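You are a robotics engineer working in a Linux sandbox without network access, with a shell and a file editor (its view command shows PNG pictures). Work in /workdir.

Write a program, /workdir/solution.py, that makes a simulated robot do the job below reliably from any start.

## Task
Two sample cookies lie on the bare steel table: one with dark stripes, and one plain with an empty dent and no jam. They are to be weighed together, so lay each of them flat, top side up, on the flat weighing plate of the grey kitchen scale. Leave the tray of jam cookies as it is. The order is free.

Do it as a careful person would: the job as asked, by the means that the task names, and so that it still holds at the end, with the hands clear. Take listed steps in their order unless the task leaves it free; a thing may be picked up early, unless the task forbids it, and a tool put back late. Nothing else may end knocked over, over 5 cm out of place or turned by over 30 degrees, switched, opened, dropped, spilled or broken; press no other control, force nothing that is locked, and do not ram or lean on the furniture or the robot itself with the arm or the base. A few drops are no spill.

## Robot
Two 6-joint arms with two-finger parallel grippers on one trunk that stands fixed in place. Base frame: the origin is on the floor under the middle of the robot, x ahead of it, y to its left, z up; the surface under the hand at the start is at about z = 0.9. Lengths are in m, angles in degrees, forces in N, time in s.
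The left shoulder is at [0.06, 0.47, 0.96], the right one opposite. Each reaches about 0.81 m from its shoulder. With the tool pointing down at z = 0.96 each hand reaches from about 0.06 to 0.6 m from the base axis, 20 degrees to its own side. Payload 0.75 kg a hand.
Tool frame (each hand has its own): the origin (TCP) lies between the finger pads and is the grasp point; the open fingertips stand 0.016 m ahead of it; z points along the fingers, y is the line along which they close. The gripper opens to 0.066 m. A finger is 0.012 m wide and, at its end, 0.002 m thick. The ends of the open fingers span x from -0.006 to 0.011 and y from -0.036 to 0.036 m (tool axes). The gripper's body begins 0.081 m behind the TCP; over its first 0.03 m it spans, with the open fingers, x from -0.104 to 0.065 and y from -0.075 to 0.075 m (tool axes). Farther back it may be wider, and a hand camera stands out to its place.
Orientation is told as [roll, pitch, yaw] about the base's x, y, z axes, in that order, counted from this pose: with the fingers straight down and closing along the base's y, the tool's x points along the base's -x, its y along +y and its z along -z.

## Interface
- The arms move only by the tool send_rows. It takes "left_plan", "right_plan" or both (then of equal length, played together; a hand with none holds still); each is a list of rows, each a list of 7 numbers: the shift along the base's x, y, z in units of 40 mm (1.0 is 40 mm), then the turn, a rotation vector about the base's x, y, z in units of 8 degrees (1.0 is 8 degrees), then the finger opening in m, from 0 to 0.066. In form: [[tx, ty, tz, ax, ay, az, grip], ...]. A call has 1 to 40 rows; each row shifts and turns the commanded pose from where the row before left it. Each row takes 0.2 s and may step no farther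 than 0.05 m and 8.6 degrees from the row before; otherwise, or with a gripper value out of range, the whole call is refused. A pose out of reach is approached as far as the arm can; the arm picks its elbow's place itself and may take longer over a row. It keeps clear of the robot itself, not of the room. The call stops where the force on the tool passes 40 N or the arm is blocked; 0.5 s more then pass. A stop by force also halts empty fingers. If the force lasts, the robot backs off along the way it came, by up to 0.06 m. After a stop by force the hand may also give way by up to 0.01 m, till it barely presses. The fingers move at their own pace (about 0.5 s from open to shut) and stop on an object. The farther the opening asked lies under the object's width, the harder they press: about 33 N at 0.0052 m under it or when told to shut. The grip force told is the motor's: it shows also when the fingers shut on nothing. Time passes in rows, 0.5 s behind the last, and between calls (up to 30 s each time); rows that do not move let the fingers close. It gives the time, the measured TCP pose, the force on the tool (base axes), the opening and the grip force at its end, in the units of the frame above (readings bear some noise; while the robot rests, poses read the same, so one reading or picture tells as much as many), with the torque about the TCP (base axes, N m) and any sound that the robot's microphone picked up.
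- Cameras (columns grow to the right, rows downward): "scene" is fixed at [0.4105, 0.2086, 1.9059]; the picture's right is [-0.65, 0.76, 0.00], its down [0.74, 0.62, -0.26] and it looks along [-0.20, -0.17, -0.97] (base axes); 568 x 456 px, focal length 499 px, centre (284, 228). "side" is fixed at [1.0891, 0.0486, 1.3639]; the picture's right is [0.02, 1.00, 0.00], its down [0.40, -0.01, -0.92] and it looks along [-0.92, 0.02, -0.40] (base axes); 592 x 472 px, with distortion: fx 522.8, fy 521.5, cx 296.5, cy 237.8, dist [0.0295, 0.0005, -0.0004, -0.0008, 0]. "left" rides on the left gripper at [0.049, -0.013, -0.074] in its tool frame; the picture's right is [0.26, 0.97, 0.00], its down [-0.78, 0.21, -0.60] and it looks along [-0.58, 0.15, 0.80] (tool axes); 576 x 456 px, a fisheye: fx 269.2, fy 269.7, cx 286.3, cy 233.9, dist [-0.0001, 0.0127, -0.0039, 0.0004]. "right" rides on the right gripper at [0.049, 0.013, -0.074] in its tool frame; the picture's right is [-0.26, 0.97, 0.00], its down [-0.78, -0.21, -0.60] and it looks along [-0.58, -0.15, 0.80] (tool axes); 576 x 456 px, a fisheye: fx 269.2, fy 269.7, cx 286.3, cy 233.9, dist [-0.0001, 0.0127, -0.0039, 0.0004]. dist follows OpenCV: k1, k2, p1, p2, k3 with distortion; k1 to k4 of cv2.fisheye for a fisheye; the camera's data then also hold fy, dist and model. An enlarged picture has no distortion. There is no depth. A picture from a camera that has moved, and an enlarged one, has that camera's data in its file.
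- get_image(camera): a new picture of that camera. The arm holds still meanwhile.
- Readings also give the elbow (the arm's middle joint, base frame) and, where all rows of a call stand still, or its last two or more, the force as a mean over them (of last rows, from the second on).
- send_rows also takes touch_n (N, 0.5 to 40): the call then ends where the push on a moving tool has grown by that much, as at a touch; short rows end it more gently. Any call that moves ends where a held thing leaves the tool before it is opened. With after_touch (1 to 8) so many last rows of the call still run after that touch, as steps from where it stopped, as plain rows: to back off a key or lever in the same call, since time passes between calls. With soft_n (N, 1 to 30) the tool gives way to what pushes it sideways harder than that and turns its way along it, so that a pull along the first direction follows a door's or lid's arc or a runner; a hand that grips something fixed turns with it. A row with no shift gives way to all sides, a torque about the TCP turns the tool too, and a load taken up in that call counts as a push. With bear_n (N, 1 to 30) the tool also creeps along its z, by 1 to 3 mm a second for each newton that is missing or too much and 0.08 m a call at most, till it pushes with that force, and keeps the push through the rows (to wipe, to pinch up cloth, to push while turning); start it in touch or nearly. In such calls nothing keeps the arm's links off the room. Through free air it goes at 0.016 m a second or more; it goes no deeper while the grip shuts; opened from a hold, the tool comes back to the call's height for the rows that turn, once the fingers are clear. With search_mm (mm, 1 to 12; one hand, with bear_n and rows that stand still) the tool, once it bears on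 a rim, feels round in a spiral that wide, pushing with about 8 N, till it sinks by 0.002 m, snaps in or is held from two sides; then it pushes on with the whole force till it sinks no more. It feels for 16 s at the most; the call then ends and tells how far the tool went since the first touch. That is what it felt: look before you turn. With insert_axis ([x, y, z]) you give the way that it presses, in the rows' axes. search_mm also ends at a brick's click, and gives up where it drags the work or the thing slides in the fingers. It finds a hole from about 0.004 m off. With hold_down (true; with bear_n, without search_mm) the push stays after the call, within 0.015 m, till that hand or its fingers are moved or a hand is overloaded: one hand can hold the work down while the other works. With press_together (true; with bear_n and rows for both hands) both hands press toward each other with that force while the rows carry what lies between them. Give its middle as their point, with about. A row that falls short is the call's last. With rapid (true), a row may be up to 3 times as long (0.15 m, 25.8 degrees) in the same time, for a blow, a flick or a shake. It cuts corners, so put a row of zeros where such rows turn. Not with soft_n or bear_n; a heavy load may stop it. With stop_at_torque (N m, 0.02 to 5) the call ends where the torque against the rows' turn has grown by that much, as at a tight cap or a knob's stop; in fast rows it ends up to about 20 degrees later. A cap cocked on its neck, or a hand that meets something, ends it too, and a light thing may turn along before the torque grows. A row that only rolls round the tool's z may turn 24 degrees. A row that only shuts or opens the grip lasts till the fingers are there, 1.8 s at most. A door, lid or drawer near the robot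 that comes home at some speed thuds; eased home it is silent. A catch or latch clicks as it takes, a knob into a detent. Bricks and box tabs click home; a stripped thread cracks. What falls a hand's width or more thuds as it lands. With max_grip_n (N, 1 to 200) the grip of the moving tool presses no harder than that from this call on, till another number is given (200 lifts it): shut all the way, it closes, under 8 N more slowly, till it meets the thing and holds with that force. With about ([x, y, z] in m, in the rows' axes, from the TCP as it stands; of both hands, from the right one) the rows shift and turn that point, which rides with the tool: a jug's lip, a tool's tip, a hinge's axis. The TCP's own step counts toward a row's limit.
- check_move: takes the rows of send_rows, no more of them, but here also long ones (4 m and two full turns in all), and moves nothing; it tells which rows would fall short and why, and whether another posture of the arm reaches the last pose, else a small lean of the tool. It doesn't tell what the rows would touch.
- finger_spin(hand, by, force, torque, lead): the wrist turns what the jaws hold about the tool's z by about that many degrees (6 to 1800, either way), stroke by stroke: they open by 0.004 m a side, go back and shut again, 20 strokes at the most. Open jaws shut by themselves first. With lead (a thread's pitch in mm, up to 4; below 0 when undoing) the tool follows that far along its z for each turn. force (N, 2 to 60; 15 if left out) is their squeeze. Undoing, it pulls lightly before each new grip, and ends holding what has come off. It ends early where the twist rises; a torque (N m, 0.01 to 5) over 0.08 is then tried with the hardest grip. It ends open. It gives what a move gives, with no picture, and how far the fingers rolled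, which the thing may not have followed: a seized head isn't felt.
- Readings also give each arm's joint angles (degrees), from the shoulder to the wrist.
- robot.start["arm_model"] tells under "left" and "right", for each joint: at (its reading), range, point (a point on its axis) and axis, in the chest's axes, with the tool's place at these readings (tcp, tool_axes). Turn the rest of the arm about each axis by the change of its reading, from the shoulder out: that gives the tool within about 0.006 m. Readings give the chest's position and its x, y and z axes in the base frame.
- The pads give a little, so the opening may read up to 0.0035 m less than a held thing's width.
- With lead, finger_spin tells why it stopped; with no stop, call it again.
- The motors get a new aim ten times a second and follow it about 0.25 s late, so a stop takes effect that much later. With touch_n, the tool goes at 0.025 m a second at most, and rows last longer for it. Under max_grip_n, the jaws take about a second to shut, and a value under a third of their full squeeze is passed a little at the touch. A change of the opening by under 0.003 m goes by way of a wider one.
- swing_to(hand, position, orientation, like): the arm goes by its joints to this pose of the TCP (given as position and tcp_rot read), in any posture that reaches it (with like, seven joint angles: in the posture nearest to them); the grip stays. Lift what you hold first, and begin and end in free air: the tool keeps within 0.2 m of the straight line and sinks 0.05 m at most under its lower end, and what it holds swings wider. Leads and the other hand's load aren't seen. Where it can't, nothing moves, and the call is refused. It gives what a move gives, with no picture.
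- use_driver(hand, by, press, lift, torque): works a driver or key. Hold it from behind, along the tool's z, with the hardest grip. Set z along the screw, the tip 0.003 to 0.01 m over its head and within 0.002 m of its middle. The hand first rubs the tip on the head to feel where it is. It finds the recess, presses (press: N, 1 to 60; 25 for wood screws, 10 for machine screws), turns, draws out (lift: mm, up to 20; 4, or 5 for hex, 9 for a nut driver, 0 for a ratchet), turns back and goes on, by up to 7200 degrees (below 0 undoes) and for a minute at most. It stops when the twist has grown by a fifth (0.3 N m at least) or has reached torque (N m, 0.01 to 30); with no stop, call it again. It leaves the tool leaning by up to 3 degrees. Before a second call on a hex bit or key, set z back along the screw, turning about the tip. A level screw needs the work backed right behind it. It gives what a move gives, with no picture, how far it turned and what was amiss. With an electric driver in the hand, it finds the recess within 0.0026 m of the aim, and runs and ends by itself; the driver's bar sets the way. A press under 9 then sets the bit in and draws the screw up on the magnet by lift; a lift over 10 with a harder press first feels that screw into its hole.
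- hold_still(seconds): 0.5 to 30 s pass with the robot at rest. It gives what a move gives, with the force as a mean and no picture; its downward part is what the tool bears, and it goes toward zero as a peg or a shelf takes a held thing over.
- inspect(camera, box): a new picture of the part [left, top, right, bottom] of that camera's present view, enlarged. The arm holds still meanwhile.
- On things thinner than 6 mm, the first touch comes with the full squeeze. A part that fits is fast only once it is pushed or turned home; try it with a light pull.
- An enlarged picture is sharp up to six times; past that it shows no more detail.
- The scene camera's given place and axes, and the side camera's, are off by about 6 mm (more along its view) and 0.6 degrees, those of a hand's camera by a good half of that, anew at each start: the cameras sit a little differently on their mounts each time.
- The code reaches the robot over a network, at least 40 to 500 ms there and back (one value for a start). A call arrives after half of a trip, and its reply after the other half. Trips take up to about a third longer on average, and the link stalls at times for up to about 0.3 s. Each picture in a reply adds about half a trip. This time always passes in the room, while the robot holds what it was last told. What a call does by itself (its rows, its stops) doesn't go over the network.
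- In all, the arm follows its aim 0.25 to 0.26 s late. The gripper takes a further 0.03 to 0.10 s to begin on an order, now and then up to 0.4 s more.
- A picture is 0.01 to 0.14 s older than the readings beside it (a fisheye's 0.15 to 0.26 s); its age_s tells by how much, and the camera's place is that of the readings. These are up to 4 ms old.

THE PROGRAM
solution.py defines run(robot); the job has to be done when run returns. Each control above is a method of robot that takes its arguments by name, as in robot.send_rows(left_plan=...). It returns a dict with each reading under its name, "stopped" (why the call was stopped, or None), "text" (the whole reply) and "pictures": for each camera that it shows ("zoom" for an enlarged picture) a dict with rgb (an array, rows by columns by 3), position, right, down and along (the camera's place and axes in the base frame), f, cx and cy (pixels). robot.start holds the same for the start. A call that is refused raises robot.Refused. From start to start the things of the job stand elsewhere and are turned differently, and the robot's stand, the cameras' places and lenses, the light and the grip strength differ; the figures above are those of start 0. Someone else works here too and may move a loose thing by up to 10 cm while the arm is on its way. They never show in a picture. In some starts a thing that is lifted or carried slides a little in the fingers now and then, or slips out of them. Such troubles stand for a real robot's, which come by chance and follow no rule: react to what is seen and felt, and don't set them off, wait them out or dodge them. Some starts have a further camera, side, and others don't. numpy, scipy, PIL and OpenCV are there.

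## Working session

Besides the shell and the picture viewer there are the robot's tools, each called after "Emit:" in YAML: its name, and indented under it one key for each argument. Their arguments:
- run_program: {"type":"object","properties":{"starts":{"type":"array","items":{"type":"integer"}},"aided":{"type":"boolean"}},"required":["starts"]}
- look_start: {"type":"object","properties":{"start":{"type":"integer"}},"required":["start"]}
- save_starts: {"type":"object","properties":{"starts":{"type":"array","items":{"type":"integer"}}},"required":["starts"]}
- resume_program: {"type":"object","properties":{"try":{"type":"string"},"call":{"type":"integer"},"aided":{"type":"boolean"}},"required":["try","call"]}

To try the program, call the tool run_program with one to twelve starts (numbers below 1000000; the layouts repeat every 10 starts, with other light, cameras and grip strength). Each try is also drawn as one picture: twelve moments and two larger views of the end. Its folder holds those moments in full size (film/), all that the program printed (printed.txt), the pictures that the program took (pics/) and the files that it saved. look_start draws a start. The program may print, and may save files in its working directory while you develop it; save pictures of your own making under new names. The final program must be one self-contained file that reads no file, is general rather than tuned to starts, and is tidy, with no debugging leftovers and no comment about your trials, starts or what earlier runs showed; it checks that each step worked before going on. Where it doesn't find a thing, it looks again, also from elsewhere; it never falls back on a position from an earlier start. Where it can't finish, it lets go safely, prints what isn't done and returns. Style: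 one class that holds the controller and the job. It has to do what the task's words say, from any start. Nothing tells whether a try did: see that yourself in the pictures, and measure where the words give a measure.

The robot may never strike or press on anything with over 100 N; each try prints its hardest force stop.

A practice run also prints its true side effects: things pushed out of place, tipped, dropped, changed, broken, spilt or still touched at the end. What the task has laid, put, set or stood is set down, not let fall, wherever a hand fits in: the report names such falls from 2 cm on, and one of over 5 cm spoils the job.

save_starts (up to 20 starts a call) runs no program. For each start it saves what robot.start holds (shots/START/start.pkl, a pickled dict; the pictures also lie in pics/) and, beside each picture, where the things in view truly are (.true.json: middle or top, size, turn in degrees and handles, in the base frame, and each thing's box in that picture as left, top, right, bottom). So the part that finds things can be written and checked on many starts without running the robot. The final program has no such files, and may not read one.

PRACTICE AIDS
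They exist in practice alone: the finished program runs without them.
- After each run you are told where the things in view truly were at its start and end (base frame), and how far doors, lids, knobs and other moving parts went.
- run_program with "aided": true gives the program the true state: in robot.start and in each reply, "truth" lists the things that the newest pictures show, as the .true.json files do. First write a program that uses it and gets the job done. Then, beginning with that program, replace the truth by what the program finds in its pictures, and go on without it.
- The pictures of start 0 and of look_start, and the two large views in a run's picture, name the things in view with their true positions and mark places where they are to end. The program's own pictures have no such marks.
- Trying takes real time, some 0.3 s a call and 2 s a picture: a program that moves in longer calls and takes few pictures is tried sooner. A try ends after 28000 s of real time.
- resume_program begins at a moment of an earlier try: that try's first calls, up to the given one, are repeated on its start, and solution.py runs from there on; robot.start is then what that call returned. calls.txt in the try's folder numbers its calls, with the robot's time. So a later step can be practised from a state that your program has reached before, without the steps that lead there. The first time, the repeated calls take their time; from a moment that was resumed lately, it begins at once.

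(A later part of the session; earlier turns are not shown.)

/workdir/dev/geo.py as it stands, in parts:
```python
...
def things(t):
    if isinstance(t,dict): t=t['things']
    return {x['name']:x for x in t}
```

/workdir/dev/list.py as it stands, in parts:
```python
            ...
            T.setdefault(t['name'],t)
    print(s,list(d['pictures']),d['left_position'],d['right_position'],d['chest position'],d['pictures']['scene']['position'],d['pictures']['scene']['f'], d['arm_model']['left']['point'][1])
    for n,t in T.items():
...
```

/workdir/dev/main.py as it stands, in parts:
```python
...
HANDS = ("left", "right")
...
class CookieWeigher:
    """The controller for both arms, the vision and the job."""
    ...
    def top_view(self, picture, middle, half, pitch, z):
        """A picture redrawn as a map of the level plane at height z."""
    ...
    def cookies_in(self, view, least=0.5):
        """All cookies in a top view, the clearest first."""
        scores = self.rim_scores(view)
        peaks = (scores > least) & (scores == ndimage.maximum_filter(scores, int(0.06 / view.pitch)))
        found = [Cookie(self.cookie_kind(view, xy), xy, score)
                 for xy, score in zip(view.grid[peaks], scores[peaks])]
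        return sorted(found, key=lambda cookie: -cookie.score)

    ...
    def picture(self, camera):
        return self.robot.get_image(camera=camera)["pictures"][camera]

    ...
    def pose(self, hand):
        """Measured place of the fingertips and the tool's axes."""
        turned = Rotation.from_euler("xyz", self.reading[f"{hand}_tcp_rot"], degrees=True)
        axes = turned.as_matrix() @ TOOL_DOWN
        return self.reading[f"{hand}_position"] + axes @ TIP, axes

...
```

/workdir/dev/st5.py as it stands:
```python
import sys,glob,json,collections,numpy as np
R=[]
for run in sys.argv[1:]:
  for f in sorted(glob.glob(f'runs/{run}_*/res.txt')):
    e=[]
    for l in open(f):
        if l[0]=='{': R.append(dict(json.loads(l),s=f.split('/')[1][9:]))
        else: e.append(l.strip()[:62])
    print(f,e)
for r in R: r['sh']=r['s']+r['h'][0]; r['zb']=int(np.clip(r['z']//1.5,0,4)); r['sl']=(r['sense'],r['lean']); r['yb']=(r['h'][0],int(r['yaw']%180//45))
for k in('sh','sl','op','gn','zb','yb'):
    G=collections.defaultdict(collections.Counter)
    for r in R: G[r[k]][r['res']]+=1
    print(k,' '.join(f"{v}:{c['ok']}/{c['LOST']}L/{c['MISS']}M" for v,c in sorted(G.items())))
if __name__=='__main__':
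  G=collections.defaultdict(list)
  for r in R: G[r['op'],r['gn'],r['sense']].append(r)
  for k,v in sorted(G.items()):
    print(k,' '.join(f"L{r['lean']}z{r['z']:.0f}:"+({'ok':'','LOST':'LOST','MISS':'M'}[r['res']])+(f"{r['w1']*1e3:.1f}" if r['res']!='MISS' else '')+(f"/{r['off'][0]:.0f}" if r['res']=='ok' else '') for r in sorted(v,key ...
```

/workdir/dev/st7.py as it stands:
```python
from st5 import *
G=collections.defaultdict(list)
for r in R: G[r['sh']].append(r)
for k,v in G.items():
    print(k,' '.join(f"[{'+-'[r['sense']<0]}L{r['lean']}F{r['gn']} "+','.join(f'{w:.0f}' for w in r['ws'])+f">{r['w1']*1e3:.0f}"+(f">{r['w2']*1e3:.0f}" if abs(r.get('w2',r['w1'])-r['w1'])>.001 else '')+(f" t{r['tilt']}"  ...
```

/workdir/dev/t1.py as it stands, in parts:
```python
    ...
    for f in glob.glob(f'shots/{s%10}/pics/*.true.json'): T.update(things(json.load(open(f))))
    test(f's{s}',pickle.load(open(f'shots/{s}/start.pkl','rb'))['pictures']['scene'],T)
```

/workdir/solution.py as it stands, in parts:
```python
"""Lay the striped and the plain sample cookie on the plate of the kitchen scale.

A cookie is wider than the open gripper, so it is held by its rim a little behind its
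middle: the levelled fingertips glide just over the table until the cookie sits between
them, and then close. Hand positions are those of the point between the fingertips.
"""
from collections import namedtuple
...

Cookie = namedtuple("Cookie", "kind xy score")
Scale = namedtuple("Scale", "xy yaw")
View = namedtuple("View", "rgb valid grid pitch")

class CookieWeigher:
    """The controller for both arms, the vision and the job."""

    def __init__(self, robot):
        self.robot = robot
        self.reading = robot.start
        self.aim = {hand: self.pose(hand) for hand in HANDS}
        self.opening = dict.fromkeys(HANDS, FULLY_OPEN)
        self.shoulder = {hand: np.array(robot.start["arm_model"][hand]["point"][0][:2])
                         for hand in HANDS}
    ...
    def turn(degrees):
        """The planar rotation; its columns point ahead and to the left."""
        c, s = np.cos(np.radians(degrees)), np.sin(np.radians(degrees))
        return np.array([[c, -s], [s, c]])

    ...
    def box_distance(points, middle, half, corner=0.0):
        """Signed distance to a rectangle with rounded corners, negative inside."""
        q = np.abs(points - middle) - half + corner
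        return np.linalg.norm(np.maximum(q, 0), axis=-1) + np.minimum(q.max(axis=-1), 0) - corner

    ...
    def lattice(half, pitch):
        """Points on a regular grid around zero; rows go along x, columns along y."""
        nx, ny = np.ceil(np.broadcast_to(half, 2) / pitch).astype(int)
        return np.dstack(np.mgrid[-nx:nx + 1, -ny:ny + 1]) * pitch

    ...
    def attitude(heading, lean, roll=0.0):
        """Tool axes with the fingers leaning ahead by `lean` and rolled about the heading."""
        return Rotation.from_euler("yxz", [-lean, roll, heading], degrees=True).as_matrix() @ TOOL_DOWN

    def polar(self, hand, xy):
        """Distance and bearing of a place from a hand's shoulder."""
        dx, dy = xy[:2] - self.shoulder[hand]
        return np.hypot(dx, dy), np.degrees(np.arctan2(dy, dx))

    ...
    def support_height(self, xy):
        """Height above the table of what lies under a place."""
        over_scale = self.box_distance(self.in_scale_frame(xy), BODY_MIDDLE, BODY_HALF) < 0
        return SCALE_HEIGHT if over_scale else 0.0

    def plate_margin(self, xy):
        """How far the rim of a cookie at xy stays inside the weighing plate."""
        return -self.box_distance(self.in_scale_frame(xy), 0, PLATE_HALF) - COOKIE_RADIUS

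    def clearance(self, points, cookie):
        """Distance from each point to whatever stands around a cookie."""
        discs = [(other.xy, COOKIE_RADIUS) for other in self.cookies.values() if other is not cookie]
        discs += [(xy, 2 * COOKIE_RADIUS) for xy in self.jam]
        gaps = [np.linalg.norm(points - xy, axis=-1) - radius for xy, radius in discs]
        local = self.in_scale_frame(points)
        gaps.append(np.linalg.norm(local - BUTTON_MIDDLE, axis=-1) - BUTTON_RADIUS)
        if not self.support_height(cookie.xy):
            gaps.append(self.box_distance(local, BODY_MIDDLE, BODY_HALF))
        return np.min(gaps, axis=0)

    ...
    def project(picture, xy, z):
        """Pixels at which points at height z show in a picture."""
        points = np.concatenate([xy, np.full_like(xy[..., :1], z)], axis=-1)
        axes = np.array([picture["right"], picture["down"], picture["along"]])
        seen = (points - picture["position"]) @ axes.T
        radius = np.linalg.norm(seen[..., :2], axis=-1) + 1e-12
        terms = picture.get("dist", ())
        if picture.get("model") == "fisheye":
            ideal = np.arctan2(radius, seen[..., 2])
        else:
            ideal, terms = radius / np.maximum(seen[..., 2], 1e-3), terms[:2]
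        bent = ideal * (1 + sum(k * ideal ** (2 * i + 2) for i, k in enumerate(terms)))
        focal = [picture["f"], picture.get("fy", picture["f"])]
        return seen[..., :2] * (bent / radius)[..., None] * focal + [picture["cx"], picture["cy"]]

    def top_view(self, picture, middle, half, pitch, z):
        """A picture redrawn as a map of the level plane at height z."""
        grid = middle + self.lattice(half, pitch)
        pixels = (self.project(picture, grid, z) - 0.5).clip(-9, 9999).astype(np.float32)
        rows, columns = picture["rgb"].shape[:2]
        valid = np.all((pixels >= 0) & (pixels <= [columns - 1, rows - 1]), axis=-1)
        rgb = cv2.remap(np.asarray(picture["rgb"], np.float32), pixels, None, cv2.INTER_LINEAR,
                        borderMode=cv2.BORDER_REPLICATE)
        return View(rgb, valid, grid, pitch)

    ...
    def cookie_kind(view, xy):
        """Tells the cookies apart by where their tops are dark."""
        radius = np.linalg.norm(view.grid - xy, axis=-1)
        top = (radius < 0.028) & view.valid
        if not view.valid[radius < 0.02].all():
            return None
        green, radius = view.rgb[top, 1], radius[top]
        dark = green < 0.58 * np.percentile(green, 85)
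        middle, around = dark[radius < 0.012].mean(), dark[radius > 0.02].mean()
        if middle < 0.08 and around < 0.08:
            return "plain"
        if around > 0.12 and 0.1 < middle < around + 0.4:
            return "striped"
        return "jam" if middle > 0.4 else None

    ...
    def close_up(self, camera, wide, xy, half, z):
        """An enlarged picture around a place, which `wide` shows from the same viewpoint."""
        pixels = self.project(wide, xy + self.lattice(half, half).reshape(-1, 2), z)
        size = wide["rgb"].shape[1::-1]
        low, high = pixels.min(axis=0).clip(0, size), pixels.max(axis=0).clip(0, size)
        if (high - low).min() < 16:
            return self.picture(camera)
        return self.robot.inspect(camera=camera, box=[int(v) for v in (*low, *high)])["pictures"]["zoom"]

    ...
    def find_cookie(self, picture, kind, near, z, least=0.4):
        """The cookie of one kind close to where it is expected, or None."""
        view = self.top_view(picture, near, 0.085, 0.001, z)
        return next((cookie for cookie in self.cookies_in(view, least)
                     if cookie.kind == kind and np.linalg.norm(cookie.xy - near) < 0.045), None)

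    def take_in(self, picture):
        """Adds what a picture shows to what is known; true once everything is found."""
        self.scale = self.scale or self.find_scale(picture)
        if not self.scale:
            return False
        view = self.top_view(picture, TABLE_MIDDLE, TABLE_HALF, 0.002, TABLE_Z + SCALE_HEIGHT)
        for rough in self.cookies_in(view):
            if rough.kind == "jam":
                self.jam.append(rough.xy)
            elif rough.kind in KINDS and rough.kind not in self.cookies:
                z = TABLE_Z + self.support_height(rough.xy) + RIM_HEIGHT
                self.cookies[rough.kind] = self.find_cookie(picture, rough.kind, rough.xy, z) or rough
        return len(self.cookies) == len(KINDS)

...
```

Emit:
run_program:
  starts: [0,6,13]
  aided: true

```text
start 0: the program ran to its end; ended at 994 s after 949 calls; force stops 0; side effects: none; picture: runs/017_start0/film.png
truly, at the start (base frame, m): striped cookie middle [0.332, 0.397, 0.91], turned -45.0 degrees; kitchen scale pan top [0.408, 0.05, 0.918], turned -90.0 degrees; plain test cookie middle [0.379, -0.228, 0.91], turned 142.0 degrees; kitchen scale tare button middle [0.304, -0.005, 0.919], slid to -0.0 (shut 0.0, open 0.002); kitchen scale middle [0.39, 0.05, 0.909], turned -90.0 degrees; jam cookie middle [0.598, -0.109, 0.913], turned -45.0 degrees; jam cookie middle [0.608, 0.209, 0.913], turned 128.0 degrees; jam cookie middle [0.604, 0.098, 0.913], turned -115.0 degrees; jam cookie middle [0.608, -0.009, 0.913], turned -63.0 degrees; jam cookie middle [0.61, 0.295, 0.912], turned 18.0 degrees; jam cookie middle [0.61, -0.217, 0.913], turned 56.0 degrees; jam cookie middle [0.706, 0.203, 0.913], turned 180.0 degrees
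truly, at the end (base frame, m): striped cookie middle [0.408, 0.32, 0.91], turned 13.0 degrees; kitchen scale pan top [0.408, 0.05, 0.918], turned -90.0 degrees; plain test cookie middle [0.443, -0.286, 0.91], turned -164.0 degrees; kitchen scale tare button middle [0.304, -0.005, 0.919], slid to -0.0 (shut 0.0, open 0.002); kitchen scale middle [0.39, 0.05, 0.909], turned -90.0 degrees
truly, parts that move: kitchen scale tare button slides from 0 (shut) to 2 (open) mm: -0 at the start, -0 to -0 on the way, -0 at the end

start 6: the program ran to its end; ended at 964 s after 887 calls; force stops 0; side effects: none; picture: runs/017_start6/film.png
truly, at the start (base frame, m): striped cookie middle [0.298, 0.286, 0.91], turned -135.0 degrees; kitchen scale pan top [0.408, 0.0, 0.918], turned -90.0 degrees; plain test cookie middle [0.347, -0.165, 0.91], turned 141.0 degrees; kitchen scale tare button middle [0.304, -0.055, 0.919], slid to -0.0 (shut 0.0, open 0.002); kitchen scale middle [0.39, 0.0, 0.909], turned -90.0 degrees; jam cookie middle [0.608, 0.159, 0.913], turned 128.0 degrees; jam cookie middle [0.61, 0.245, 0.912], turned 18.0 degrees; jam cookie middle [0.604, 0.048, 0.913], turned -115.0 degrees; jam cookie middle [0.608, -0.059, 0.913], turned -63.0 degrees; jam cookie middle [0.598, -0.159, 0.913], turned -45.0 degrees; jam cookie middle [0.706, 0.153, 0.913], turned 180.0 degrees; jam cookie middle [0.61, -0.267, 0.913], turned 56.0 degrees; jam cookie middle [0.716, 0.251, 0.913], turned -85.0 degrees; jam cookie middle [0.71, 0.044, 0.913], turned -5.0 degrees
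truly, at the end (base frame, m): striped cookie middle [0.409, 0.32, 0.91], turned -70.0 degrees; kitchen scale pan top [0.408, 0.0, 0.918], turned -90.0 degrees; plain test cookie middle [0.425, -0.31, 0.91], turned -115.0 degrees; kitchen scale tare button middle [0.304, -0.055, 0.919], slid to -0.0 (shut 0.0, open 0.002); kitchen scale middle [0.39, 0.0, 0.909], turned -90.0 degrees
truly, parts that move: kitchen scale tare button slides from 0 (shut) to 2 (open) mm: -0 at the start, -0 to -0 on the way, -0 at the end

start 13: the program ran to its end; ended at 967 s after 912 calls; force stops 0; side effects: none; picture: runs/017_start13/film.png
truly, at the start (base frame, m): striped cookie middle [0.366, 0.32, 0.91], turned 134.0 degrees; kitchen scale pan top [0.458, 0.0, 0.918], turned -90.0 degrees; plain test cookie middle [0.405, -0.325, 0.91], turned 167.0 degrees; kitchen scale tare button middle [0.354, -0.055, 0.919], slid to -0.0 (shut 0.0, open 0.002); kitchen scale middle [0.44, 0.0, 0.909], turned -90.0 degrees; jam cookie middle [0.654, 0.048, 0.913], turned -115.0 degrees; jam cookie middle [0.658, 0.159, 0.913], turned 128.0 degrees; jam cookie middle [0.648, -0.159, 0.913], turned -45.0 degrees; jam cookie middle [0.66, 0.245, 0.912], turned 18.0 degrees; jam cookie middle [0.658, -0.059, 0.913], turned -63.0 degrees
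truly, at the end (base frame, m): striped cookie middle [0.45, 0.325, 0.91], turned -84.0 degrees; kitchen scale pan top [0.458, 0.0, 0.918], turned -90.0 degrees; plain test cookie middle [0.408, -0.305, 0.91], turned -170.0 degrees; kitchen scale tare button middle [0.354, -0.055, 0.919], slid to -0.0 (shut 0.0, open 0.002); kitchen scale middle [0.44, 0.0, 0.909], turned -90.0 degrees
truly, parts that move: kitchen scale tare button slides from 0 (shut) to 2 (open) mm: -0 at the start, -0 to -0 on the way, -0 at the end
```

```bash
cd /workdir && python dev/st7.py 017
```

```text
runs/017_start0/res.txt ['level left -3.1 (1.6)', 'ERR (16, 0.066, 200, 0.002) stopped in row 1 (left hand): the ', 'level right 2.3 (3.8)', 'ERR (6, 0.066, 200, 0.002) stopped in row 3 (right hand): the ']
runs/017_start13/res.txt ['level left -4.2 (3.0)', 'ERR (16, 0.066, 200, 0.002) stopped in row 1 (left hand): the ', 'level right -2.1 (1.9)', 'ERR (16, 0.066, 200, 0.002) stopped in row 1 (right hand): the']
runs/017_start6/res.txt ['level left -1.3 (3.5)', 'level right 5.0 (1.0)']
sh 0l:13/0L/0M 0r:13/0L/0M 13l:8/5L/0M 13r:11/2L/0M 6l:9/5L/0M 6r:11/3L/0M
sl (-1, 6):18/5L/0M (-1, 16):11/4L/0M (1, 6):27/2L/0M (1, 16):9/4L/0M
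op 0.066:65/15L/0M
gn 12:21/8L/0M 20:26/3L/0M 200:18/4L/0M
zb 0:15/2L/0M 1:45/12L/0M 2:5/1L/0M
yb ('l', 0):4/3L/0M ('l', 1):8/3L/0M ('l', 2):9/3L/0M ('l', 3):9/1L/0M ('r', 0):9/2L/0M ('r', 1):10/1L/0M ('r', 2):8/2L/0M ('r', 3):8/0L/0M
0l [+L6F20 65>65] [-L6F200 65>58] [+L16F200 61,65>65] [-L6F200 62,65>62] [-L6F20 60,65>65] [-L6F200 58,64>61] [+L6F20 64>64] [+L6F20 59,65>64] [-L6F20 63,65>65] [-L6F12 54,54,54,55>55>53 t22] [-L16F20 65>64] [+L6F20 65>64] [+L6F200 58,65>64]
0r [+L6F20 65>64] [-L16F200 54,57,64>62] [+L6F12 54,54,61,65>65] [-L6F20 60,65>65] [+L6F20 60,65>64] [-L16F200 61,65>63] [+L16F12 59,65>65] [+L16F12 54,54,54,60>60] [+L16F20 58,65>62] [-L6F200 54,55,62,65>62] [+L6F20 65>64] [+L6F200 60,65>64] [-L16F12 60,65>65]
13l [+L16F12 60,64>64 LOST z3] [+L6F12 64>64>63] [-L16F12 59,65>64] [-L6F200 64>62 LOST z3] [-L6F200 65>65 LOST z3] [+L6F12 58,65>65] [+L6F20 65>65] [+L6F12 63,65>65] [-L16F20 60,65>64 LOST z2] [+L6F20 65>64] [-L16F12 60,65>64 LOST z2] [+L16F20 64,65>65] [-L6F12 59,65>64]
13r [+L6F200 65>65>61] [-L6F200 58,65>63] [+L16F12 59,65>65] [-L6F20 58,65>64 LOST z2] [+L16F12 61,65>65] [+L6F12 59,65>65] [-L16F20 58,64>64 LOST z2] [-L6F20 60,65>65] [-L6F20 60,64>62>59 t5] [-L16F200 59,65>63] [+L6F12 61,65>64] [-L6F20 59,65>65] [-L6F12 60,65>64>63]
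6l [+L16F200 54,54,57,63>62 LOST z2] [+L6F12 65>65 LOST z2] [+L6F12 65>64] [-L6F12 65>65] [+L6F12 54,65>65] [+L16F200 65>65 LOST z1] [-L16F12 65>65 LOST z2] [+L6F20 65>65] [-L6F12 63,65>65] [+L6F20 54,65>61] [-L16F20 65>65] [+L16F12 63,66>64 LOST z1] [-L16F200 65>65] [+L6F200 65>65]
6r [-L6F20 65>64] [+L16F12 64>64] [+L6F12 66>65 LOST z3] [+L6F200 65>65] [-L6F20 64>64] [-L16F20 65>65] [-L16F200 65>63>62] [-L6F12 65>65 LOST z3] [+L6F200 65>64] [+L6F12 63,65>65>60 t19] [-L6F12 65>64 LOST z3] [-L16F20 65>65] [+L16F200 54,58,65>60] [+L6F20 54,58,64,64>60>57]
```

```bash
cd /workdir && python - <<'E'
import pickle,sys,numpy as np,cv2
sys.path.insert(0,'dev'); from geo import *
ims=[]
for s in range(10):
    st=pickle.load(open(f'shots/{s}/start.pkl','rb')); im=top(st['pictures']['scene'],(0.48,0),(0.26,0.72),0.002,0.905).copy()
    cv2.circle(im,(int((0.72-0.44)/0.002),int((0.47-0.22)/0.002)),4,(255,0,0),-1); cv2.putText(im,str(s),(5,25),0,1,(255,0,0),2); ims.append(im)
cv2.imwrite('dev/v_a5.png',np.vstack([np.hstack(ims[i:i+2]) for i in range(0,10,2)])[...,::-1])
E
sed -n 3,12p runs/014_start3/moves.txt | cut -c1-120; grep -h "left the tool" runs/017_*/moves.txt | grep -v '##' | awk '{print $4,$6,$20,$21,$22}' | sed 's/([0-9.]*,[-0-9.]*,/z/' | tr '\n' ';'
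```

```text
4 10.4 r mv tip (463.8,-438.4,45.1) lag (-6.1,2.0,0.1) F [-11.   2.  -1.] roll 0.8 w 0.0659 0.0
5 12.1 r mv tip (473.6,-439.0,19.0) lag (3.6,0.7,16.0) F [ 2.  1. 22.] roll 1.3 w 0.0659 0.0
6 13.8 r bear tip (473.0,-439.1,19.2) lag (3.1,0.7,9.3) F [ 5.  1. 12.] roll 1.5 w 0.0659 0.0
7 15.8 r bear tip (473.1,-439.1,19.0) lag (3.2,0.6,11.1) F [ 5.  1. 14.] roll 1.5 w 0.0659 0.0
8 17.7 r bear tip (473.2,-439.4,16.2) lag (3.2,0.4,11.3) F [ 3.  0. 14.] roll 5.2 w 0.0659 0.0
9 19.6 r bear tip (473.4,-439.2,14.7) lag (3.4,0.6,13.0) F [ 4. -0. 16.] roll 7.4 w 0.0659 0.0
10 21.6 r bear tip (473.3,-439.2,13.9) lag (3.3,0.6,13.9) F [ 3.  1. 17.] roll 8.1 w 0.0659 0.1
## level right  r0.0:T0.50,F14,z19.0 r4.0:T0.41,F14,z16.2 r6.0:T0.44,F16,z14.7 r7.0:T0.49,F17,z13.9 7.5
11 22.7 r mv tip (465.6,-440.4,35.6) lag (-4.5,-0.0,-14.4) F [-0.  0. -9.] roll 8.0 w 0.0659 0.1
12 23.9 r mv tip (432.9,-414.3,62.7) lag (1.9,-3.7,-7.3) F [14. -3.  0.] roll 8.5 w 0.0553 0.1
grip z3.8) row 1 (left;grip z3.8) row 3 (right;mv z30.6) in row 3;grip z5.3) row 1 (left;mv z25.7) row 3 (left;mv z29.1) row 3 (left;mv z30.0) in row 3;mv z32.2) row 4 (left;mv z27.7) row 4 (right;mv z25.7) row 2 (right;grip z5.0) row 1 (right;mv z31.3) row 8 (left;mv z40.5) in row 5;mv z31.3) row 3 (left;mv z29.1) row 3 (left;mv z20.7) in row 4;mv z33.3) row 4 (right;mv z24.7) in row 3;mv z27.8) row 3 (right;
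```

View /workdir/dev/v_a5.png

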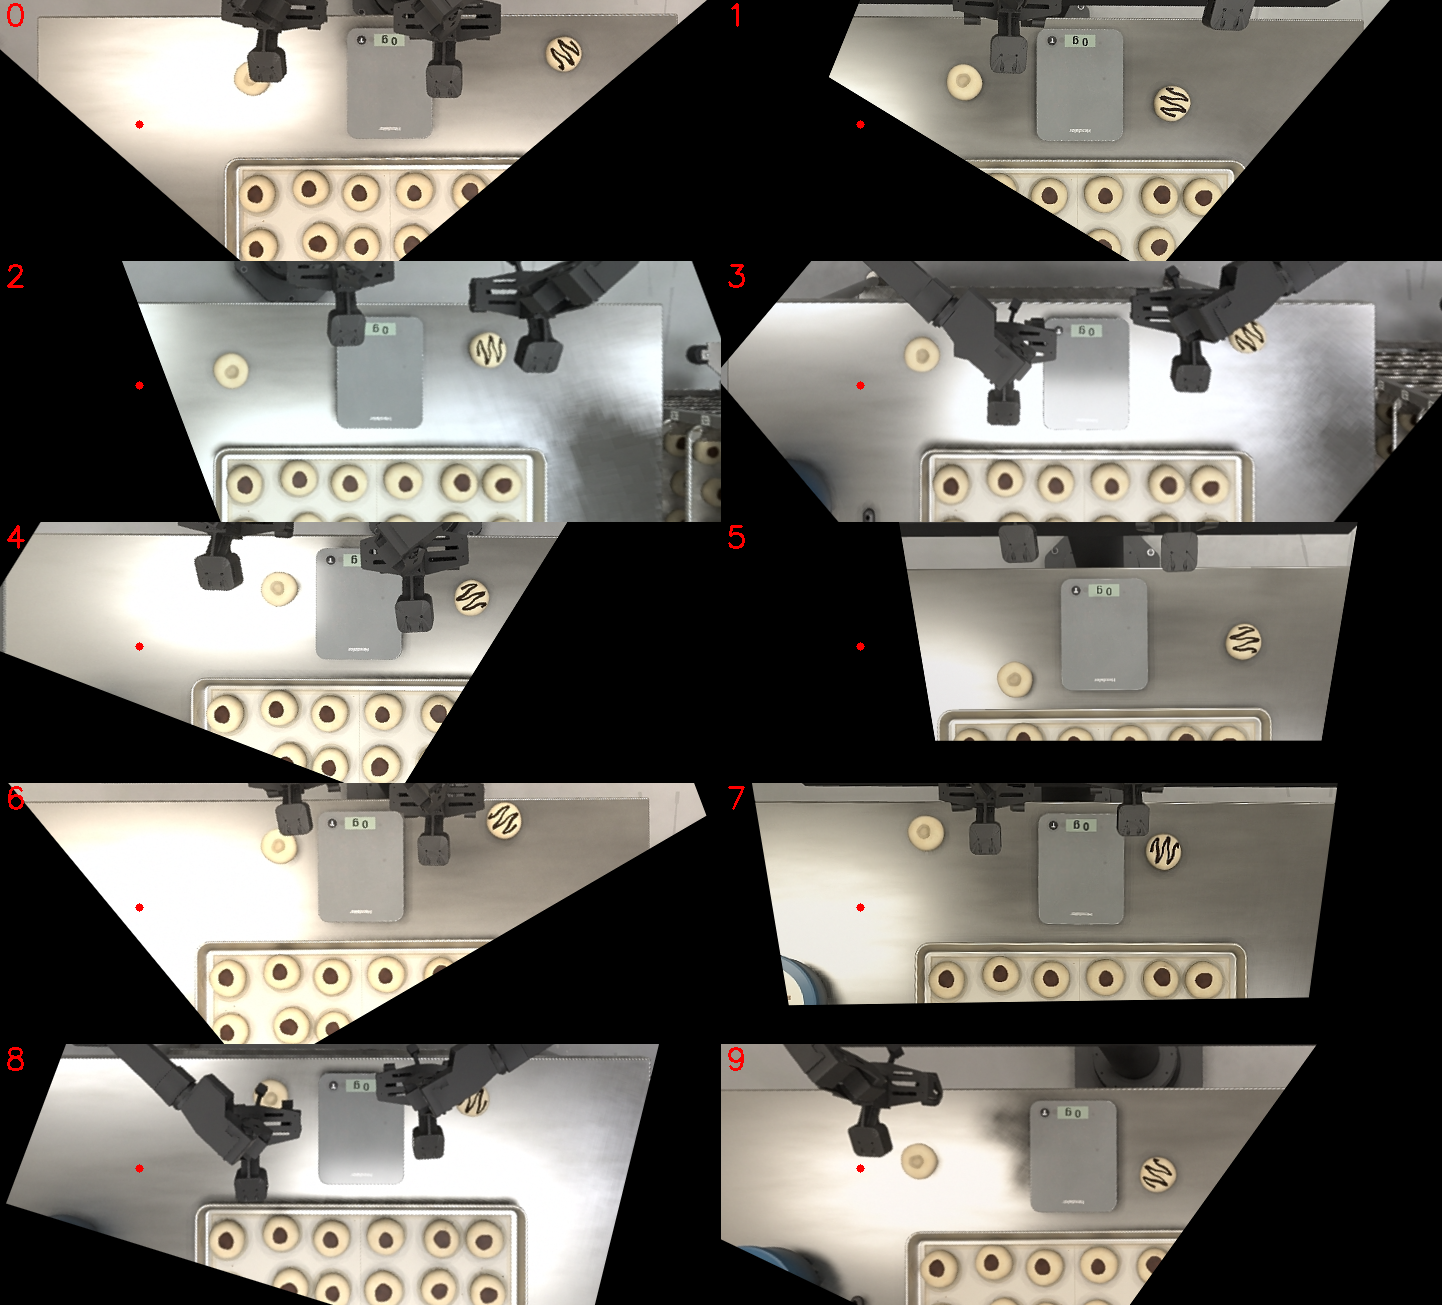

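```bash
cd /workdir && cat > dev/t2.py <<'E'
import pickle,sys,numpy as np,cv2
sys.path.insert(0,'dev'); from main import *
W=CookieWeigher.__new__(CookieWeigher)
L,_=pickle.load(open('runs/010_start0/log.pkl','rb')); ims=[]
for i in (26,27,32,33,34,35,36,37):
    e=L[i]; _,h,k,near,z=e['tag']; v=W.top_view(e['pic'],near,0.085,0.001,z)
    print(i,e['zoom'],[(c.kind,((c.xy-near)*1e3).round().tolist(),round(float(c.score),2)) for c in W.cookies_in(v,0.2)]); ims.append(v.rgb.astype(np.uint8))
row=np.hstack(ims)
# fingertips in the tool frame
rows=[]
for h in HANDS:
    ims=[]
    for s in range(8):
        st=pickle.load(open(f'shots/{s}/start.pkl','rb')); W.reading=st; tip,A=W.pose(h); p=st['pictures'][h]
        q=dict(p,position=(p['position']-tip)@A,**{k:np.array(p[k])@A for k in('right','down','along')})
        v=W.top_view(q,np.zeros(2),0.0425,0.0005,0); im=v.rgb.astype(np.uint8).copy()
        for y in(-.033,.033): cv2.circle(im,(int(85+y/.0005),85),2,(255,0,0),-1)
        ims.append(im[:171,:171])
    rows.append(np.hstack(ims))
cv2.imwrite('dev/v_a6.png',np.vstack([row]+rows)[...,::-1])
E
python dev/t2.py
```

```text
26 False [('striped', [69.0, 31.0], 0.52), ('plain', [1.0, -19.0], 0.28)]
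27 True [('striped', [66.0, 32.0], 0.53), ('plain', [-2.0, -19.0], 0.25)]
32 False [('striped', [68.0, 31.0], 0.44), ('plain', [0.0, -18.0], 0.23)]
33 True [('striped', [65.0, 32.0], 0.57), ('plain', [-3.0, -20.0], 0.36)]
34 False [('striped', [63.0, 57.0], 0.36), ('plain', [-2.0, 7.0], 0.24)]
35 True [('striped', [66.0, 58.0], 0.39), ('plain', [2.0, 5.0], 0.38)]
36 False [('plain', [-3.0, 5.0], 0.33), ('striped', [64.0, 56.0], 0.27)]
37 True [('plain', [-2.0, 6.0], 0.29), ('striped', [64.0, 56.0], 0.28)]
```

View /workdir/dev/v_a6.png

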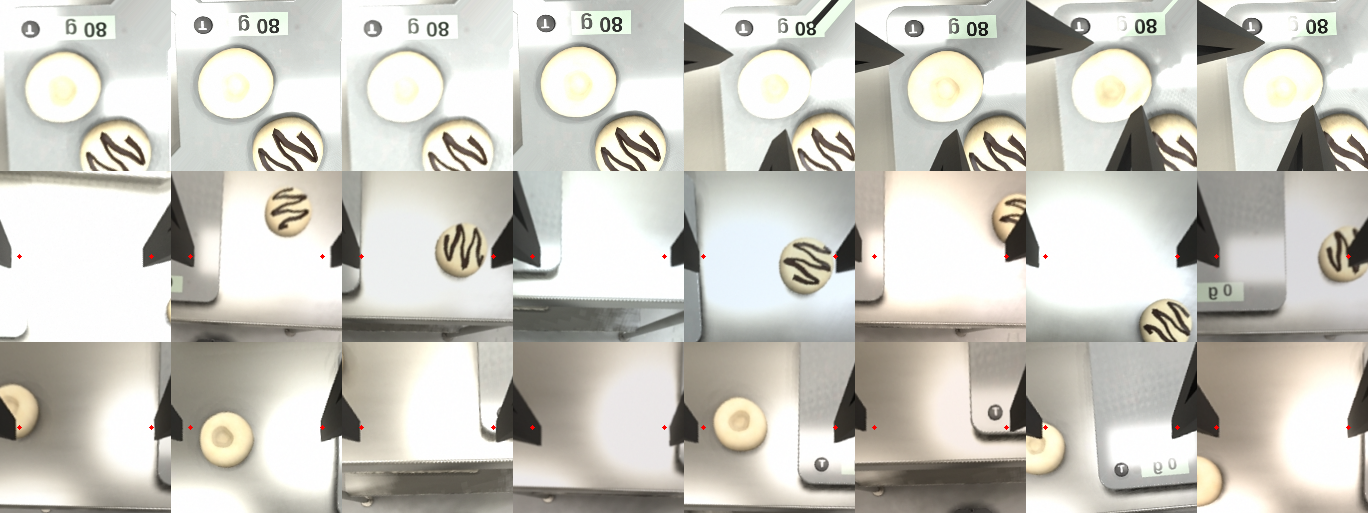

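```bash
cd /workdir && cat > dev/t3.py <<'E'
import pickle,sys,numpy as np,cv2
sys.path.insert(0,'dev'); from main import *
W=CookieWeigher.__new__(CookieWeigher)
def corners(read,h,p):
    W.reading=read; tip,A=W.pose(h)
    q=dict(p,position=(p['position']-tip)@A,**{k:np.array(p[k])@A for k in('right','down','along')})
    out=[]
    for side in(-1,1):
        v=W.top_view(q,np.array([-0.005,side*0.04]),0.022,0.0004,0); g=cv2.GaussianBlur(v.rgb[...,1],(0,0),1)
        lab,_=ndimage.label(g<1.6*np.percentile(g,15)+12); big=lab==np.bincount(lab[lab>0]).argmax()
        P=v.grid[big]; out.append(P[(P@[1,-0.7*side]).argmax()])
    return np.array(out)*1e3
if __name__=='__main__':
  for h in HANDS:
    R=[]
    for s in range(60):
        st=pickle.load(open(f'shots/{s}/start.pkl','rb')); c=corners(st,h,st['pictures'][h]); R.append([*c.mean(0),*(c[1]-c[0])])
    R=np.array(R); print(h,'median',np.median(R,0).round(1),'std',R.std(0).round(1),'min',R.min(0).round(1),'max',R.max(0).round(1))
    print(R[[0,3,13]].round(1).tolist())
  L,_=pickle.load(open('runs/016_start3/log.pkl','rb'))
  for h in HANDS:
    R=[]
    for e in L:
        if e['cam']==h and e['read'][h+'_width']>0.0655: c=corners(e['read'],h,e['pic']); R.append([*c.mean(0),*(c[1]-c[0])])
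    print(h,np.percentile(R,[0,10,50,90,100],axis=0).round(1).tolist())
E
python dev/t3.py
```

```text
left median [ 5.   0.3 -0.4 68. ] std [3.  2.8 2.2 4.9] min [  0.4  -8.  -10.4  50.8] max [13.   4.4 10.  77.2]
[[5.0, -4.4, -0.8, 67.2], [4.4, 3.8, -0.4, 66.8], [4.2, 1.4, -0.8, 71.6]]
right median [ 5.   0.  -0.4 67.6] std [2.3 2.4 2.  3.2] min [-0.8 -5.  -4.  61.6] max [10.6 11.  12.8 85.2]
[[5.6, 0.2, -0.4, 70.8], [8.0, 3.8, -0.4, 66.0], [1.2, -0.2, -0.4, 67.6]]
left [[3.6, -4.0, -14.0, 48.4], [4.2, 3.6, -6.3, 55.2], [4.4, 4.3, -0.4, 66.8], [8.6, 6.6, 0.0, 68.2], [11.4, 9.6, 11.6, 76.4]]
right [[6.6, -3.4, -5.6, 50.8], [7.2, 2.4, -2.0, 65.6], [7.9, 3.8, -0.4, 66.0], [8.7, 5.0, 0.4, 74.4], [14.6, 6.2, 4.8, 76.0]]
```

```bash
cd /workdir && cp dev/main.py dev/main_v1.py && cat > dev/main.py <<'E'
"""Lay the striped and the plain sample cookie on the plate of the kitchen scale.

A cookie is a little wider than the open gripper, so it is held by its rim just behind its
middle: the levelled fingertips glide over the table until the cookie sits between them,
and then close. Hand positions are those of the point between the fingertips.
"""
from collections import namedtuple

import cv2
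import numpy as np
from scipy import ndimage
from scipy.spatial.transform import Rotation

HANDS = ("left", "right")
KINDS = ("striped", "plain")
CAMERA_AXES = ("right", "down", "along")

TABLE_Z = 0.9
TABLE_MIDDLE, TABLE_HALF = np.array([0.46, 0.0]), np.array([0.28, 0.66])
COOKIE_RADIUS, RIM_HEIGHT = 0.036, 0.008

# The scale in its own frame: origin at the plate's middle, x away from the display.
SCALE_HEIGHT = 0.018
PLATE_HALF = np.array([0.070, 0.073])
BODY_MIDDLE, BODY_HALF = np.array([-0.018, 0.0]), np.array([0.110, 0.085])
DISPLAY_MIDDLE, DISPLAY_HALF = np.array([-0.104, 0.0]), np.array([0.012, 0.030])
BUTTON_MIDDLE, BUTTON_RADIUS = np.array([-0.104, -0.055]), 0.009
SLOT = np.array([0.027, 0.030])

TOOL_DOWN = np.diag([-1.0, 1.0, -1.0])
TIP = np.array([0.0025, 0.0, 0.016])
FINGER_CORNER = np.array([0.005, 0.0335])
ARM_LENGTH, HAND_LENGTH = 0.606, 0.216
OPEN, GOOD_GRIP, SHUT = 0.066, 0.0625, 0.055
GENTLE_N, FIRM_N = 5, 19
GRIP_OFFSET = 0.014
ROUNDS = 16

Cookie = namedtuple("Cookie", "kind xy score")
Scale = namedtuple("Scale", "xy yaw score")
View = namedtuple("View", "rgb valid grid pitch")
Approach = namedtuple("Approach", "hand heading lean travel")


class CookieWeigher:
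    """The controller for both arms, the vision and the job."""

    def __init__(self, robot):
        self.robot = robot
        self.reading = robot.start
        self.aim = {hand: self.pose(hand) for hand in HANDS}
        self.opening = dict.fromkeys(HANDS, OPEN)
        self.shoulder = {hand: np.array(robot.start["arm_model"][hand]["point"][0][:2])
                         for hand in HANDS}
        self.mount_error = {hand: np.zeros(3) for hand in HANDS}
        self.scale = None
        self.cookies = {}
        self.jam = []

    # ---------------------------------------------------------------- geometry

    @staticmethod
    def turn(degrees):
        """The planar rotation; its columns point ahead and to the left."""
        c, s = np.cos(np.radians(degrees)), np.sin(np.radians(degrees))
        return np.array([[c, -s], [s, c]])

    @staticmethod
    def box_distance(points, middle, half, corner=0.0):
        """Signed distance to a rectangle with rounded corners, negative inside."""
        q = np.abs(points - middle) - half + corner
        return np.linalg.norm(np.maximum(q, 0), axis=-1) + np.minimum(q.max(axis=-1), 0) - corner

    @staticmethod
    def disc_distance(points, middle, radius):
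        return np.linalg.norm(points - middle, axis=-1) - radius

    @staticmethod
    def lattice(half, pitch):
        """Points on a regular grid around zero; rows go along x, columns along y."""
        nx, ny = np.ceil(np.broadcast_to(half, 2) / pitch).astype(int)
        return np.dstack(np.mgrid[-nx:nx + 1, -ny:ny + 1]) * pitch

    @staticmethod
    def attitude(heading, lean, roll=0.0):
        """Tool axes with the fingers leaning ahead by `lean` and rolled about the heading."""
        return Rotation.from_euler("yxz", [-lean, roll, heading], degrees=True).as_matrix() @ TOOL_DOWN

    def polar(self, hand, xy):
        """Distance and bearing of a place from a hand's shoulder."""
        dx, dy = xy[:2] - self.shoulder[hand]
        return np.hypot(dx, dy), np.degrees(np.arctan2(dy, dx))

    def lean_to_reach(self, hand, xy, heading):
        """The least lean with which a hand can work at a place; infinite if it cannot."""
        for lean in range(8, 31):
            wrist = xy - HAND_LENGTH * np.sin(np.radians(lean)) * self.turn(heading)[:, 0]
            rise = TABLE_Z + 0.055 + HAND_LENGTH * np.cos(np.radians(lean)) - self.reading["chest position"][2]
            if np.hypot(self.polar(hand, wrist)[0] + 0.018, rise) < ARM_LENGTH:
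                return lean
        return np.inf

    def in_scale_frame(self, xy):
        return (xy - self.scale.xy) @ self.turn(self.scale.yaw)

    def scale_distance(self, xy):
        return self.box_distance(self.in_scale_frame(xy), BODY_MIDDLE, BODY_HALF)

    def support_height(self, xy):
        """Height above the table of what lies under a place."""
        return SCALE_HEIGHT if self.scale_distance(xy) < 0 else 0.0

    def plate_margin(self, xy):
        """How far the rim of a cookie at xy stays inside the weighing plate."""
        return -self.box_distance(self.in_scale_frame(xy), 0, PLATE_HALF) - COOKIE_RADIUS

    def clearance(self, points, cookie):
        """Distance from each point to whatever stands around a cookie."""
        gaps = [self.disc_distance(points, other.xy, COOKIE_RADIUS)
                for other in self.cookies.values() if other is not cookie]
        gaps += [self.disc_distance(points, xy, 2 * COOKIE_RADIUS) for xy in self.jam]
        gaps.append(self.disc_distance(self.in_scale_frame(points), BUTTON_MIDDLE, 2 * BUTTON_RADIUS))
        if not self.support_height(cookie.xy):
            gaps.append(self.scale_distance(points))
        return np.min(gaps, axis=0)

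    # ------------------------------------------------------------------ vision

    @staticmethod
    def project(picture, xy, z):
        """Pixels at which points at height z show in a picture."""
        points = np.concatenate([xy, np.full_like(xy[..., :1], z)], axis=-1)
        seen = (points - picture["position"]) @ np.array([picture[axis] for axis in CAMERA_AXES]).T
        radius = np.linalg.norm(seen[..., :2], axis=-1) + 1e-12
        terms = picture.get("dist", ())
        if picture.get("model") == "fisheye":
            ideal = np.arctan2(radius, seen[..., 2])
        else:
            ideal, terms = radius / np.maximum(seen[..., 2], 1e-3), terms[:2]
        bent = ideal * (1 + sum(k * ideal ** (2 * i + 2) for i, k in enumerate(terms)))
        focal = [picture["f"], picture.get("fy", picture["f"])]
        return seen[..., :2] * (bent / radius)[..., None] * focal + [picture["cx"], picture["cy"]]

    @staticmethod
    def swivel(picture, rotation, pivot):
        """The same picture with its camera turned about a point."""
        turned = {axis: rotation @ picture[axis] for axis in CAMERA_AXES}
        return {**picture, **turned, "position": pivot + rotation @ (picture["position"] - pivot)}

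    def top_view(self, picture, middle, half, pitch, z):
        """A picture redrawn as a map of the level plane at height z."""
        grid = middle + self.lattice(half, pitch)
        pixels = (self.project(picture, grid, z) - 0.5).clip(-9, 9999).astype(np.float32)
        rows, columns = picture["rgb"].shape[:2]
        valid = np.all((pixels >= 0) & (pixels <= [columns - 1, rows - 1]), axis=-1)
        rgb = cv2.remap(np.asarray(picture["rgb"], np.float32), pixels, None, cv2.INTER_LINEAR,
                        borderMode=cv2.BORDER_REPLICATE)
        return View(rgb, valid, grid, pitch)

    @staticmethod
    def edges(view, colour, blur, faint):
        """Complex gradients of a mix of the log colours, of length 1 where well over `faint`."""
        smooth = cv2.GaussianBlur(np.log(view.rgb + 15) @ colour, (0, 0), blur / view.pitch)
        slope = np.dstack(np.gradient(smooth, view.pitch)) @ [1, 1j]
        return slope * view.valid / np.hypot(np.abs(slope), faint)

    @staticmethod
    def outline_fit(view, edges, distance, width, either_way=False):
        """For each place, how well the edges follow a shape given by its signed distance."""
        band = np.exp(-0.5 * (distance / width) ** 2)
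        normals = np.dstack(np.gradient(distance, view.pitch)) @ [1, 1j]
        if either_way:
            edges, normals = edges ** 2, normals ** 2
        kernel = normals * band / band.sum()
        return sum(cv2.filter2D(np.float32(part(edges)), -1, np.float32(part(kernel)),
                                borderType=cv2.BORDER_CONSTANT) for part in (np.real, np.imag))

    @staticmethod
    def best_place(view, scores):
        return view.grid.reshape(-1, 2)[scores.argmax()]

    @staticmethod
    def cookie_kind(view, xy):
        """Tells the cookies apart by where their tops are dark."""
        radius = np.linalg.norm(view.grid - xy, axis=-1)
        top = (radius < 0.028) & view.valid
        if not view.valid[radius < 0.022].all():
            return None
        green, radius = view.rgb[top, 1], radius[top]
        dark = green < 0.58 * np.percentile(green, 85)
        middle, around = dark[radius < 0.012].mean(), dark[radius > 0.02].mean()
        if middle < 0.08 and around < 0.08:
            return "plain"
        if around > 0.12 and 0.1 < middle < around + 0.4:
            return "striped"
        return "jam" if middle > 0.4 else None

    def cookies_in(self, view, least):
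        """All discs of a cookie's size that are yellower than their ground, the clearest first."""
        rim = self.disc_distance(self.lattice(COOKIE_RADIUS + 0.006, view.pitch), 0, COOKIE_RADIUS)
        yellow = self.outline_fit(view, self.edges(view, [0.5, 0.5, -1], 0.002, 12), -rim, 0.0015)
        shade = self.outline_fit(view, self.edges(view, [0, 1, 0], 0.002, 12), rim, 0.0015, True)
        # Glare bleaches the colour, and then the brightness has to help.
        scores = np.maximum(yellow, np.minimum((yellow + shade) / 2, 2 * yellow))
        peaks = (scores > least) & (scores == ndimage.maximum_filter(scores, int(0.06 / view.pitch)))
        found = [Cookie(self.cookie_kind(view, xy), xy, score)
                 for xy, score in zip(view.grid[peaks], scores[peaks])]
        return sorted(found, key=lambda cookie: -cookie.score)

    def find_cookie(self, picture, kind, near, z, least):
        """The cookie of one kind close to where it is expected, or None."""
        view = self.top_view(picture, near, 0.085, 0.001, z)
        return next((cookie for cookie in self.cookies_in(view, least)
                     if cookie.kind == kind and np.linalg.norm(cookie.xy - near) < 0.045), None)

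    def match_scale(self, view, yaws):
        """The best fit of the scale's outline, green display and dark button."""
        shade = self.edges(view, [0, 1, 0], 0.7 * view.pitch, 8)
        green = self.edges(view, [-0.5, 1, -0.5], 0.7 * view.pitch, 8)
        fits = []
        for yaw in yaws:
            local = self.lattice(0.16, view.pitch) @ self.turn(yaw)
            parts = ((shade, self.box_distance(local, BODY_MIDDLE, BODY_HALF, 0.02), True),
                     (green, -self.box_distance(local, DISPLAY_MIDDLE, DISPLAY_HALF), False),
                     (shade, self.disc_distance(local, BUTTON_MIDDLE, BUTTON_RADIUS), False))
            scores = np.cbrt(np.prod([self.outline_fit(view, edges, distance, view.pitch, either_way).clip(0)
                                      for edges, distance, either_way in parts], axis=0))
            fits.append(Scale(self.best_place(view, scores), float(yaw), scores.max()))
        return max(fits, key=lambda fit: fit.score)

    def find_scale(self, picture):
        z = TABLE_Z + SCALE_HEIGHT
        rough = self.match_scale(self.top_view(picture, TABLE_MIDDLE, TABLE_HALF, 0.003, z), range(-180, 180, 4))
        if rough.score < 0.4:
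            return None
        return self.match_scale(self.top_view(picture, rough.xy, 0.165, 0.001, z),
                                rough.yaw + np.arange(-3, 3.1, 0.75))

    def picture(self, camera, box=None):
        """A new picture, or a part of it enlarged, with a hand camera's place corrected."""
        if box is None:
            picture = self.robot.get_image(camera=camera)["pictures"][camera]
        else:
            picture = self.robot.inspect(camera=camera, box=box)["pictures"]["zoom"]
        shift = self.pose(camera)[1] @ self.mount_error[camera] if camera in HANDS else np.zeros(3)
        return {**picture, "position": picture["position"] - shift}

    def close_up(self, camera, wide, xy, half, z):
        """An enlarged picture around a place, which `wide` shows from the same viewpoint."""
        pixels = self.project(wide, xy + self.lattice(half, half).reshape(-1, 2), z)
        size = wide["rgb"].shape[1::-1]
        low, high = pixels.min(axis=0).clip(0, size), pixels.max(axis=0).clip(0, size)
        return self.picture(camera, [int(v) for v in (*low, *high)] if (high - low).min() > 16 else None)

    def calibrate(self, hand, picture):
        """Measures how a hand's camera sits on its mount from where it sees the open fingertips."""
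        tip, axes = self.pose(hand)
        in_tool_axes = self.swivel(picture, axes.T, tip)
        x, y = np.moveaxis(self.lattice(0.008, 0.0004), -1, 0)
        errors = []
        for side in (-1, 1):
            corner = tip[:2] + FINGER_CORNER * [1, side]
            view = self.top_view(in_tool_axes, corner, 0.02, 0.0004, tip[2])
            wedge = np.maximum(-side * y, 0.85 * x + 0.53 * side * y)
            scores = self.outline_fit(view, self.edges(view, [0, 1, 0], 0.0005, 200), wedge, 0.0004)
            errors.append(self.best_place(view, scores) - corner)
        if np.all(np.abs(errors[0] - errors[1]) < [0.002, 0.011]):
            self.mount_error[hand] = self.mount_error[hand] + [*np.mean(errors, axis=0), 0]
        return errors

    def take_in(self, picture):
        """Adds what a picture shows to what is known; true once everything is found."""
        self.scale = self.scale or self.find_scale(picture)
        view = self.top_view(picture, TABLE_MIDDLE, TABLE_HALF, 0.002, TABLE_Z + SCALE_HEIGHT)
        for rough in self.cookies_in(view, 0.5):
            if rough.kind == "jam":
                self.jam.append(rough.xy)
            elif rough.kind in KINDS and rough.kind not in self.cookies:
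                z = TABLE_Z + RIM_HEIGHT + (self.support_height(rough.xy) if self.scale else 0)
                self.cookies[rough.kind] = self.find_cookie(picture, rough.kind, rough.xy, z, 0.4) or rough
        return self.scale is not None and len(self.cookies) == len(KINDS)
E
cat > dev/t3.py <<'E'
import pickle,sys,numpy as np,cv2,glob
sys.path.insert(0,'dev'); from main import *; from geo import things
W=CookieWeigher.__new__(CookieWeigher); W.mount_error={h:np.zeros(3) for h in HANDS}
def corners(read,h,p):
    W.reading=read; c=np.array(W.calibrate(h,p))*1e3; return [*c.mean(0),*(c[1]-c[0])]
for h in HANDS:
    R=[]
    for s in range(60):
        st=pickle.load(open(f'shots/{s}/start.pkl','rb')); R.append(corners(st,h,st['pictures'][h]))
    R=np.array(R); print(h,'mean',np.mean(R,0).round(1),'std',R.std(0).round(1),'min',R.min(0).round(1),'max',R.max(0).round(1))
L,_=pickle.load(open('runs/016_start3/log.pkl','rb'))
for h in HANDS:
    R=[corners(e['read'],h,e['pic']) for e in L if e['cam']==h and e['read'][h+'_width']>0.0655]
    print(h,np.percentile(R,[0,10,50,90,100],axis=0).round(1).tolist())
L,_=pickle.load(open('runs/010_start0/log.pkl','rb'))
print([round(float(W.find_cookie(L[i]['pic'],*L[i]['tag'][2:],0.1).score),2) for i in (26,27,32,33,34,35,36,37)])
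for s in (0,1,2,3,14,5,6,7,8,9):
    L=pickle.load(open(f'runs/007_start{s}/log.pkl','rb')); out=f'{s}'
    for e in L:
        if e['tag'].startswith('hover'):
            k,n=('plain','plain test cookie') if 'right' in e['tag'] else ('striped','striped cookie'); T=things(e['truth'])
            if n in T: c=W.find_cookie(e['pic'],k,np.array(T[n]['centre'][:2]),0.909,0.1); out+=f" {k[0]}{e['tag'][5]}:{c.score:.2f}" if c else f' {k[0]}:None'
    print(out,end=' | ')
E
python dev/t3.py
```

```text
Traceback (most recent call last):
  File "/workdir/dev/t3.py", line 9, in <module>
    st=pickle.load(open(f'shots/{s}/start.pkl','rb')); R.append(corners(st,h,st['pictures'][h]))
                                                                ~~~~~~~^^^^^^^^^^^^^^^^^^^^^^^^
  File "/workdir/dev/t3.py", line 5, in corners
    W.reading=read; c=np.array(W.calibrate(h,p))*1e3; return [*c.mean(0),*(c[1]-c[0])]
                               ~~~~~~~~~~~^^^^^
  File "/workdir/dev/main.py", line 257, in calibrate
    tip, axes = self.pose(hand)
                ^^^^^^^^^
AttributeError: 'CookieWeigher' object has no attribute 'pose'
```

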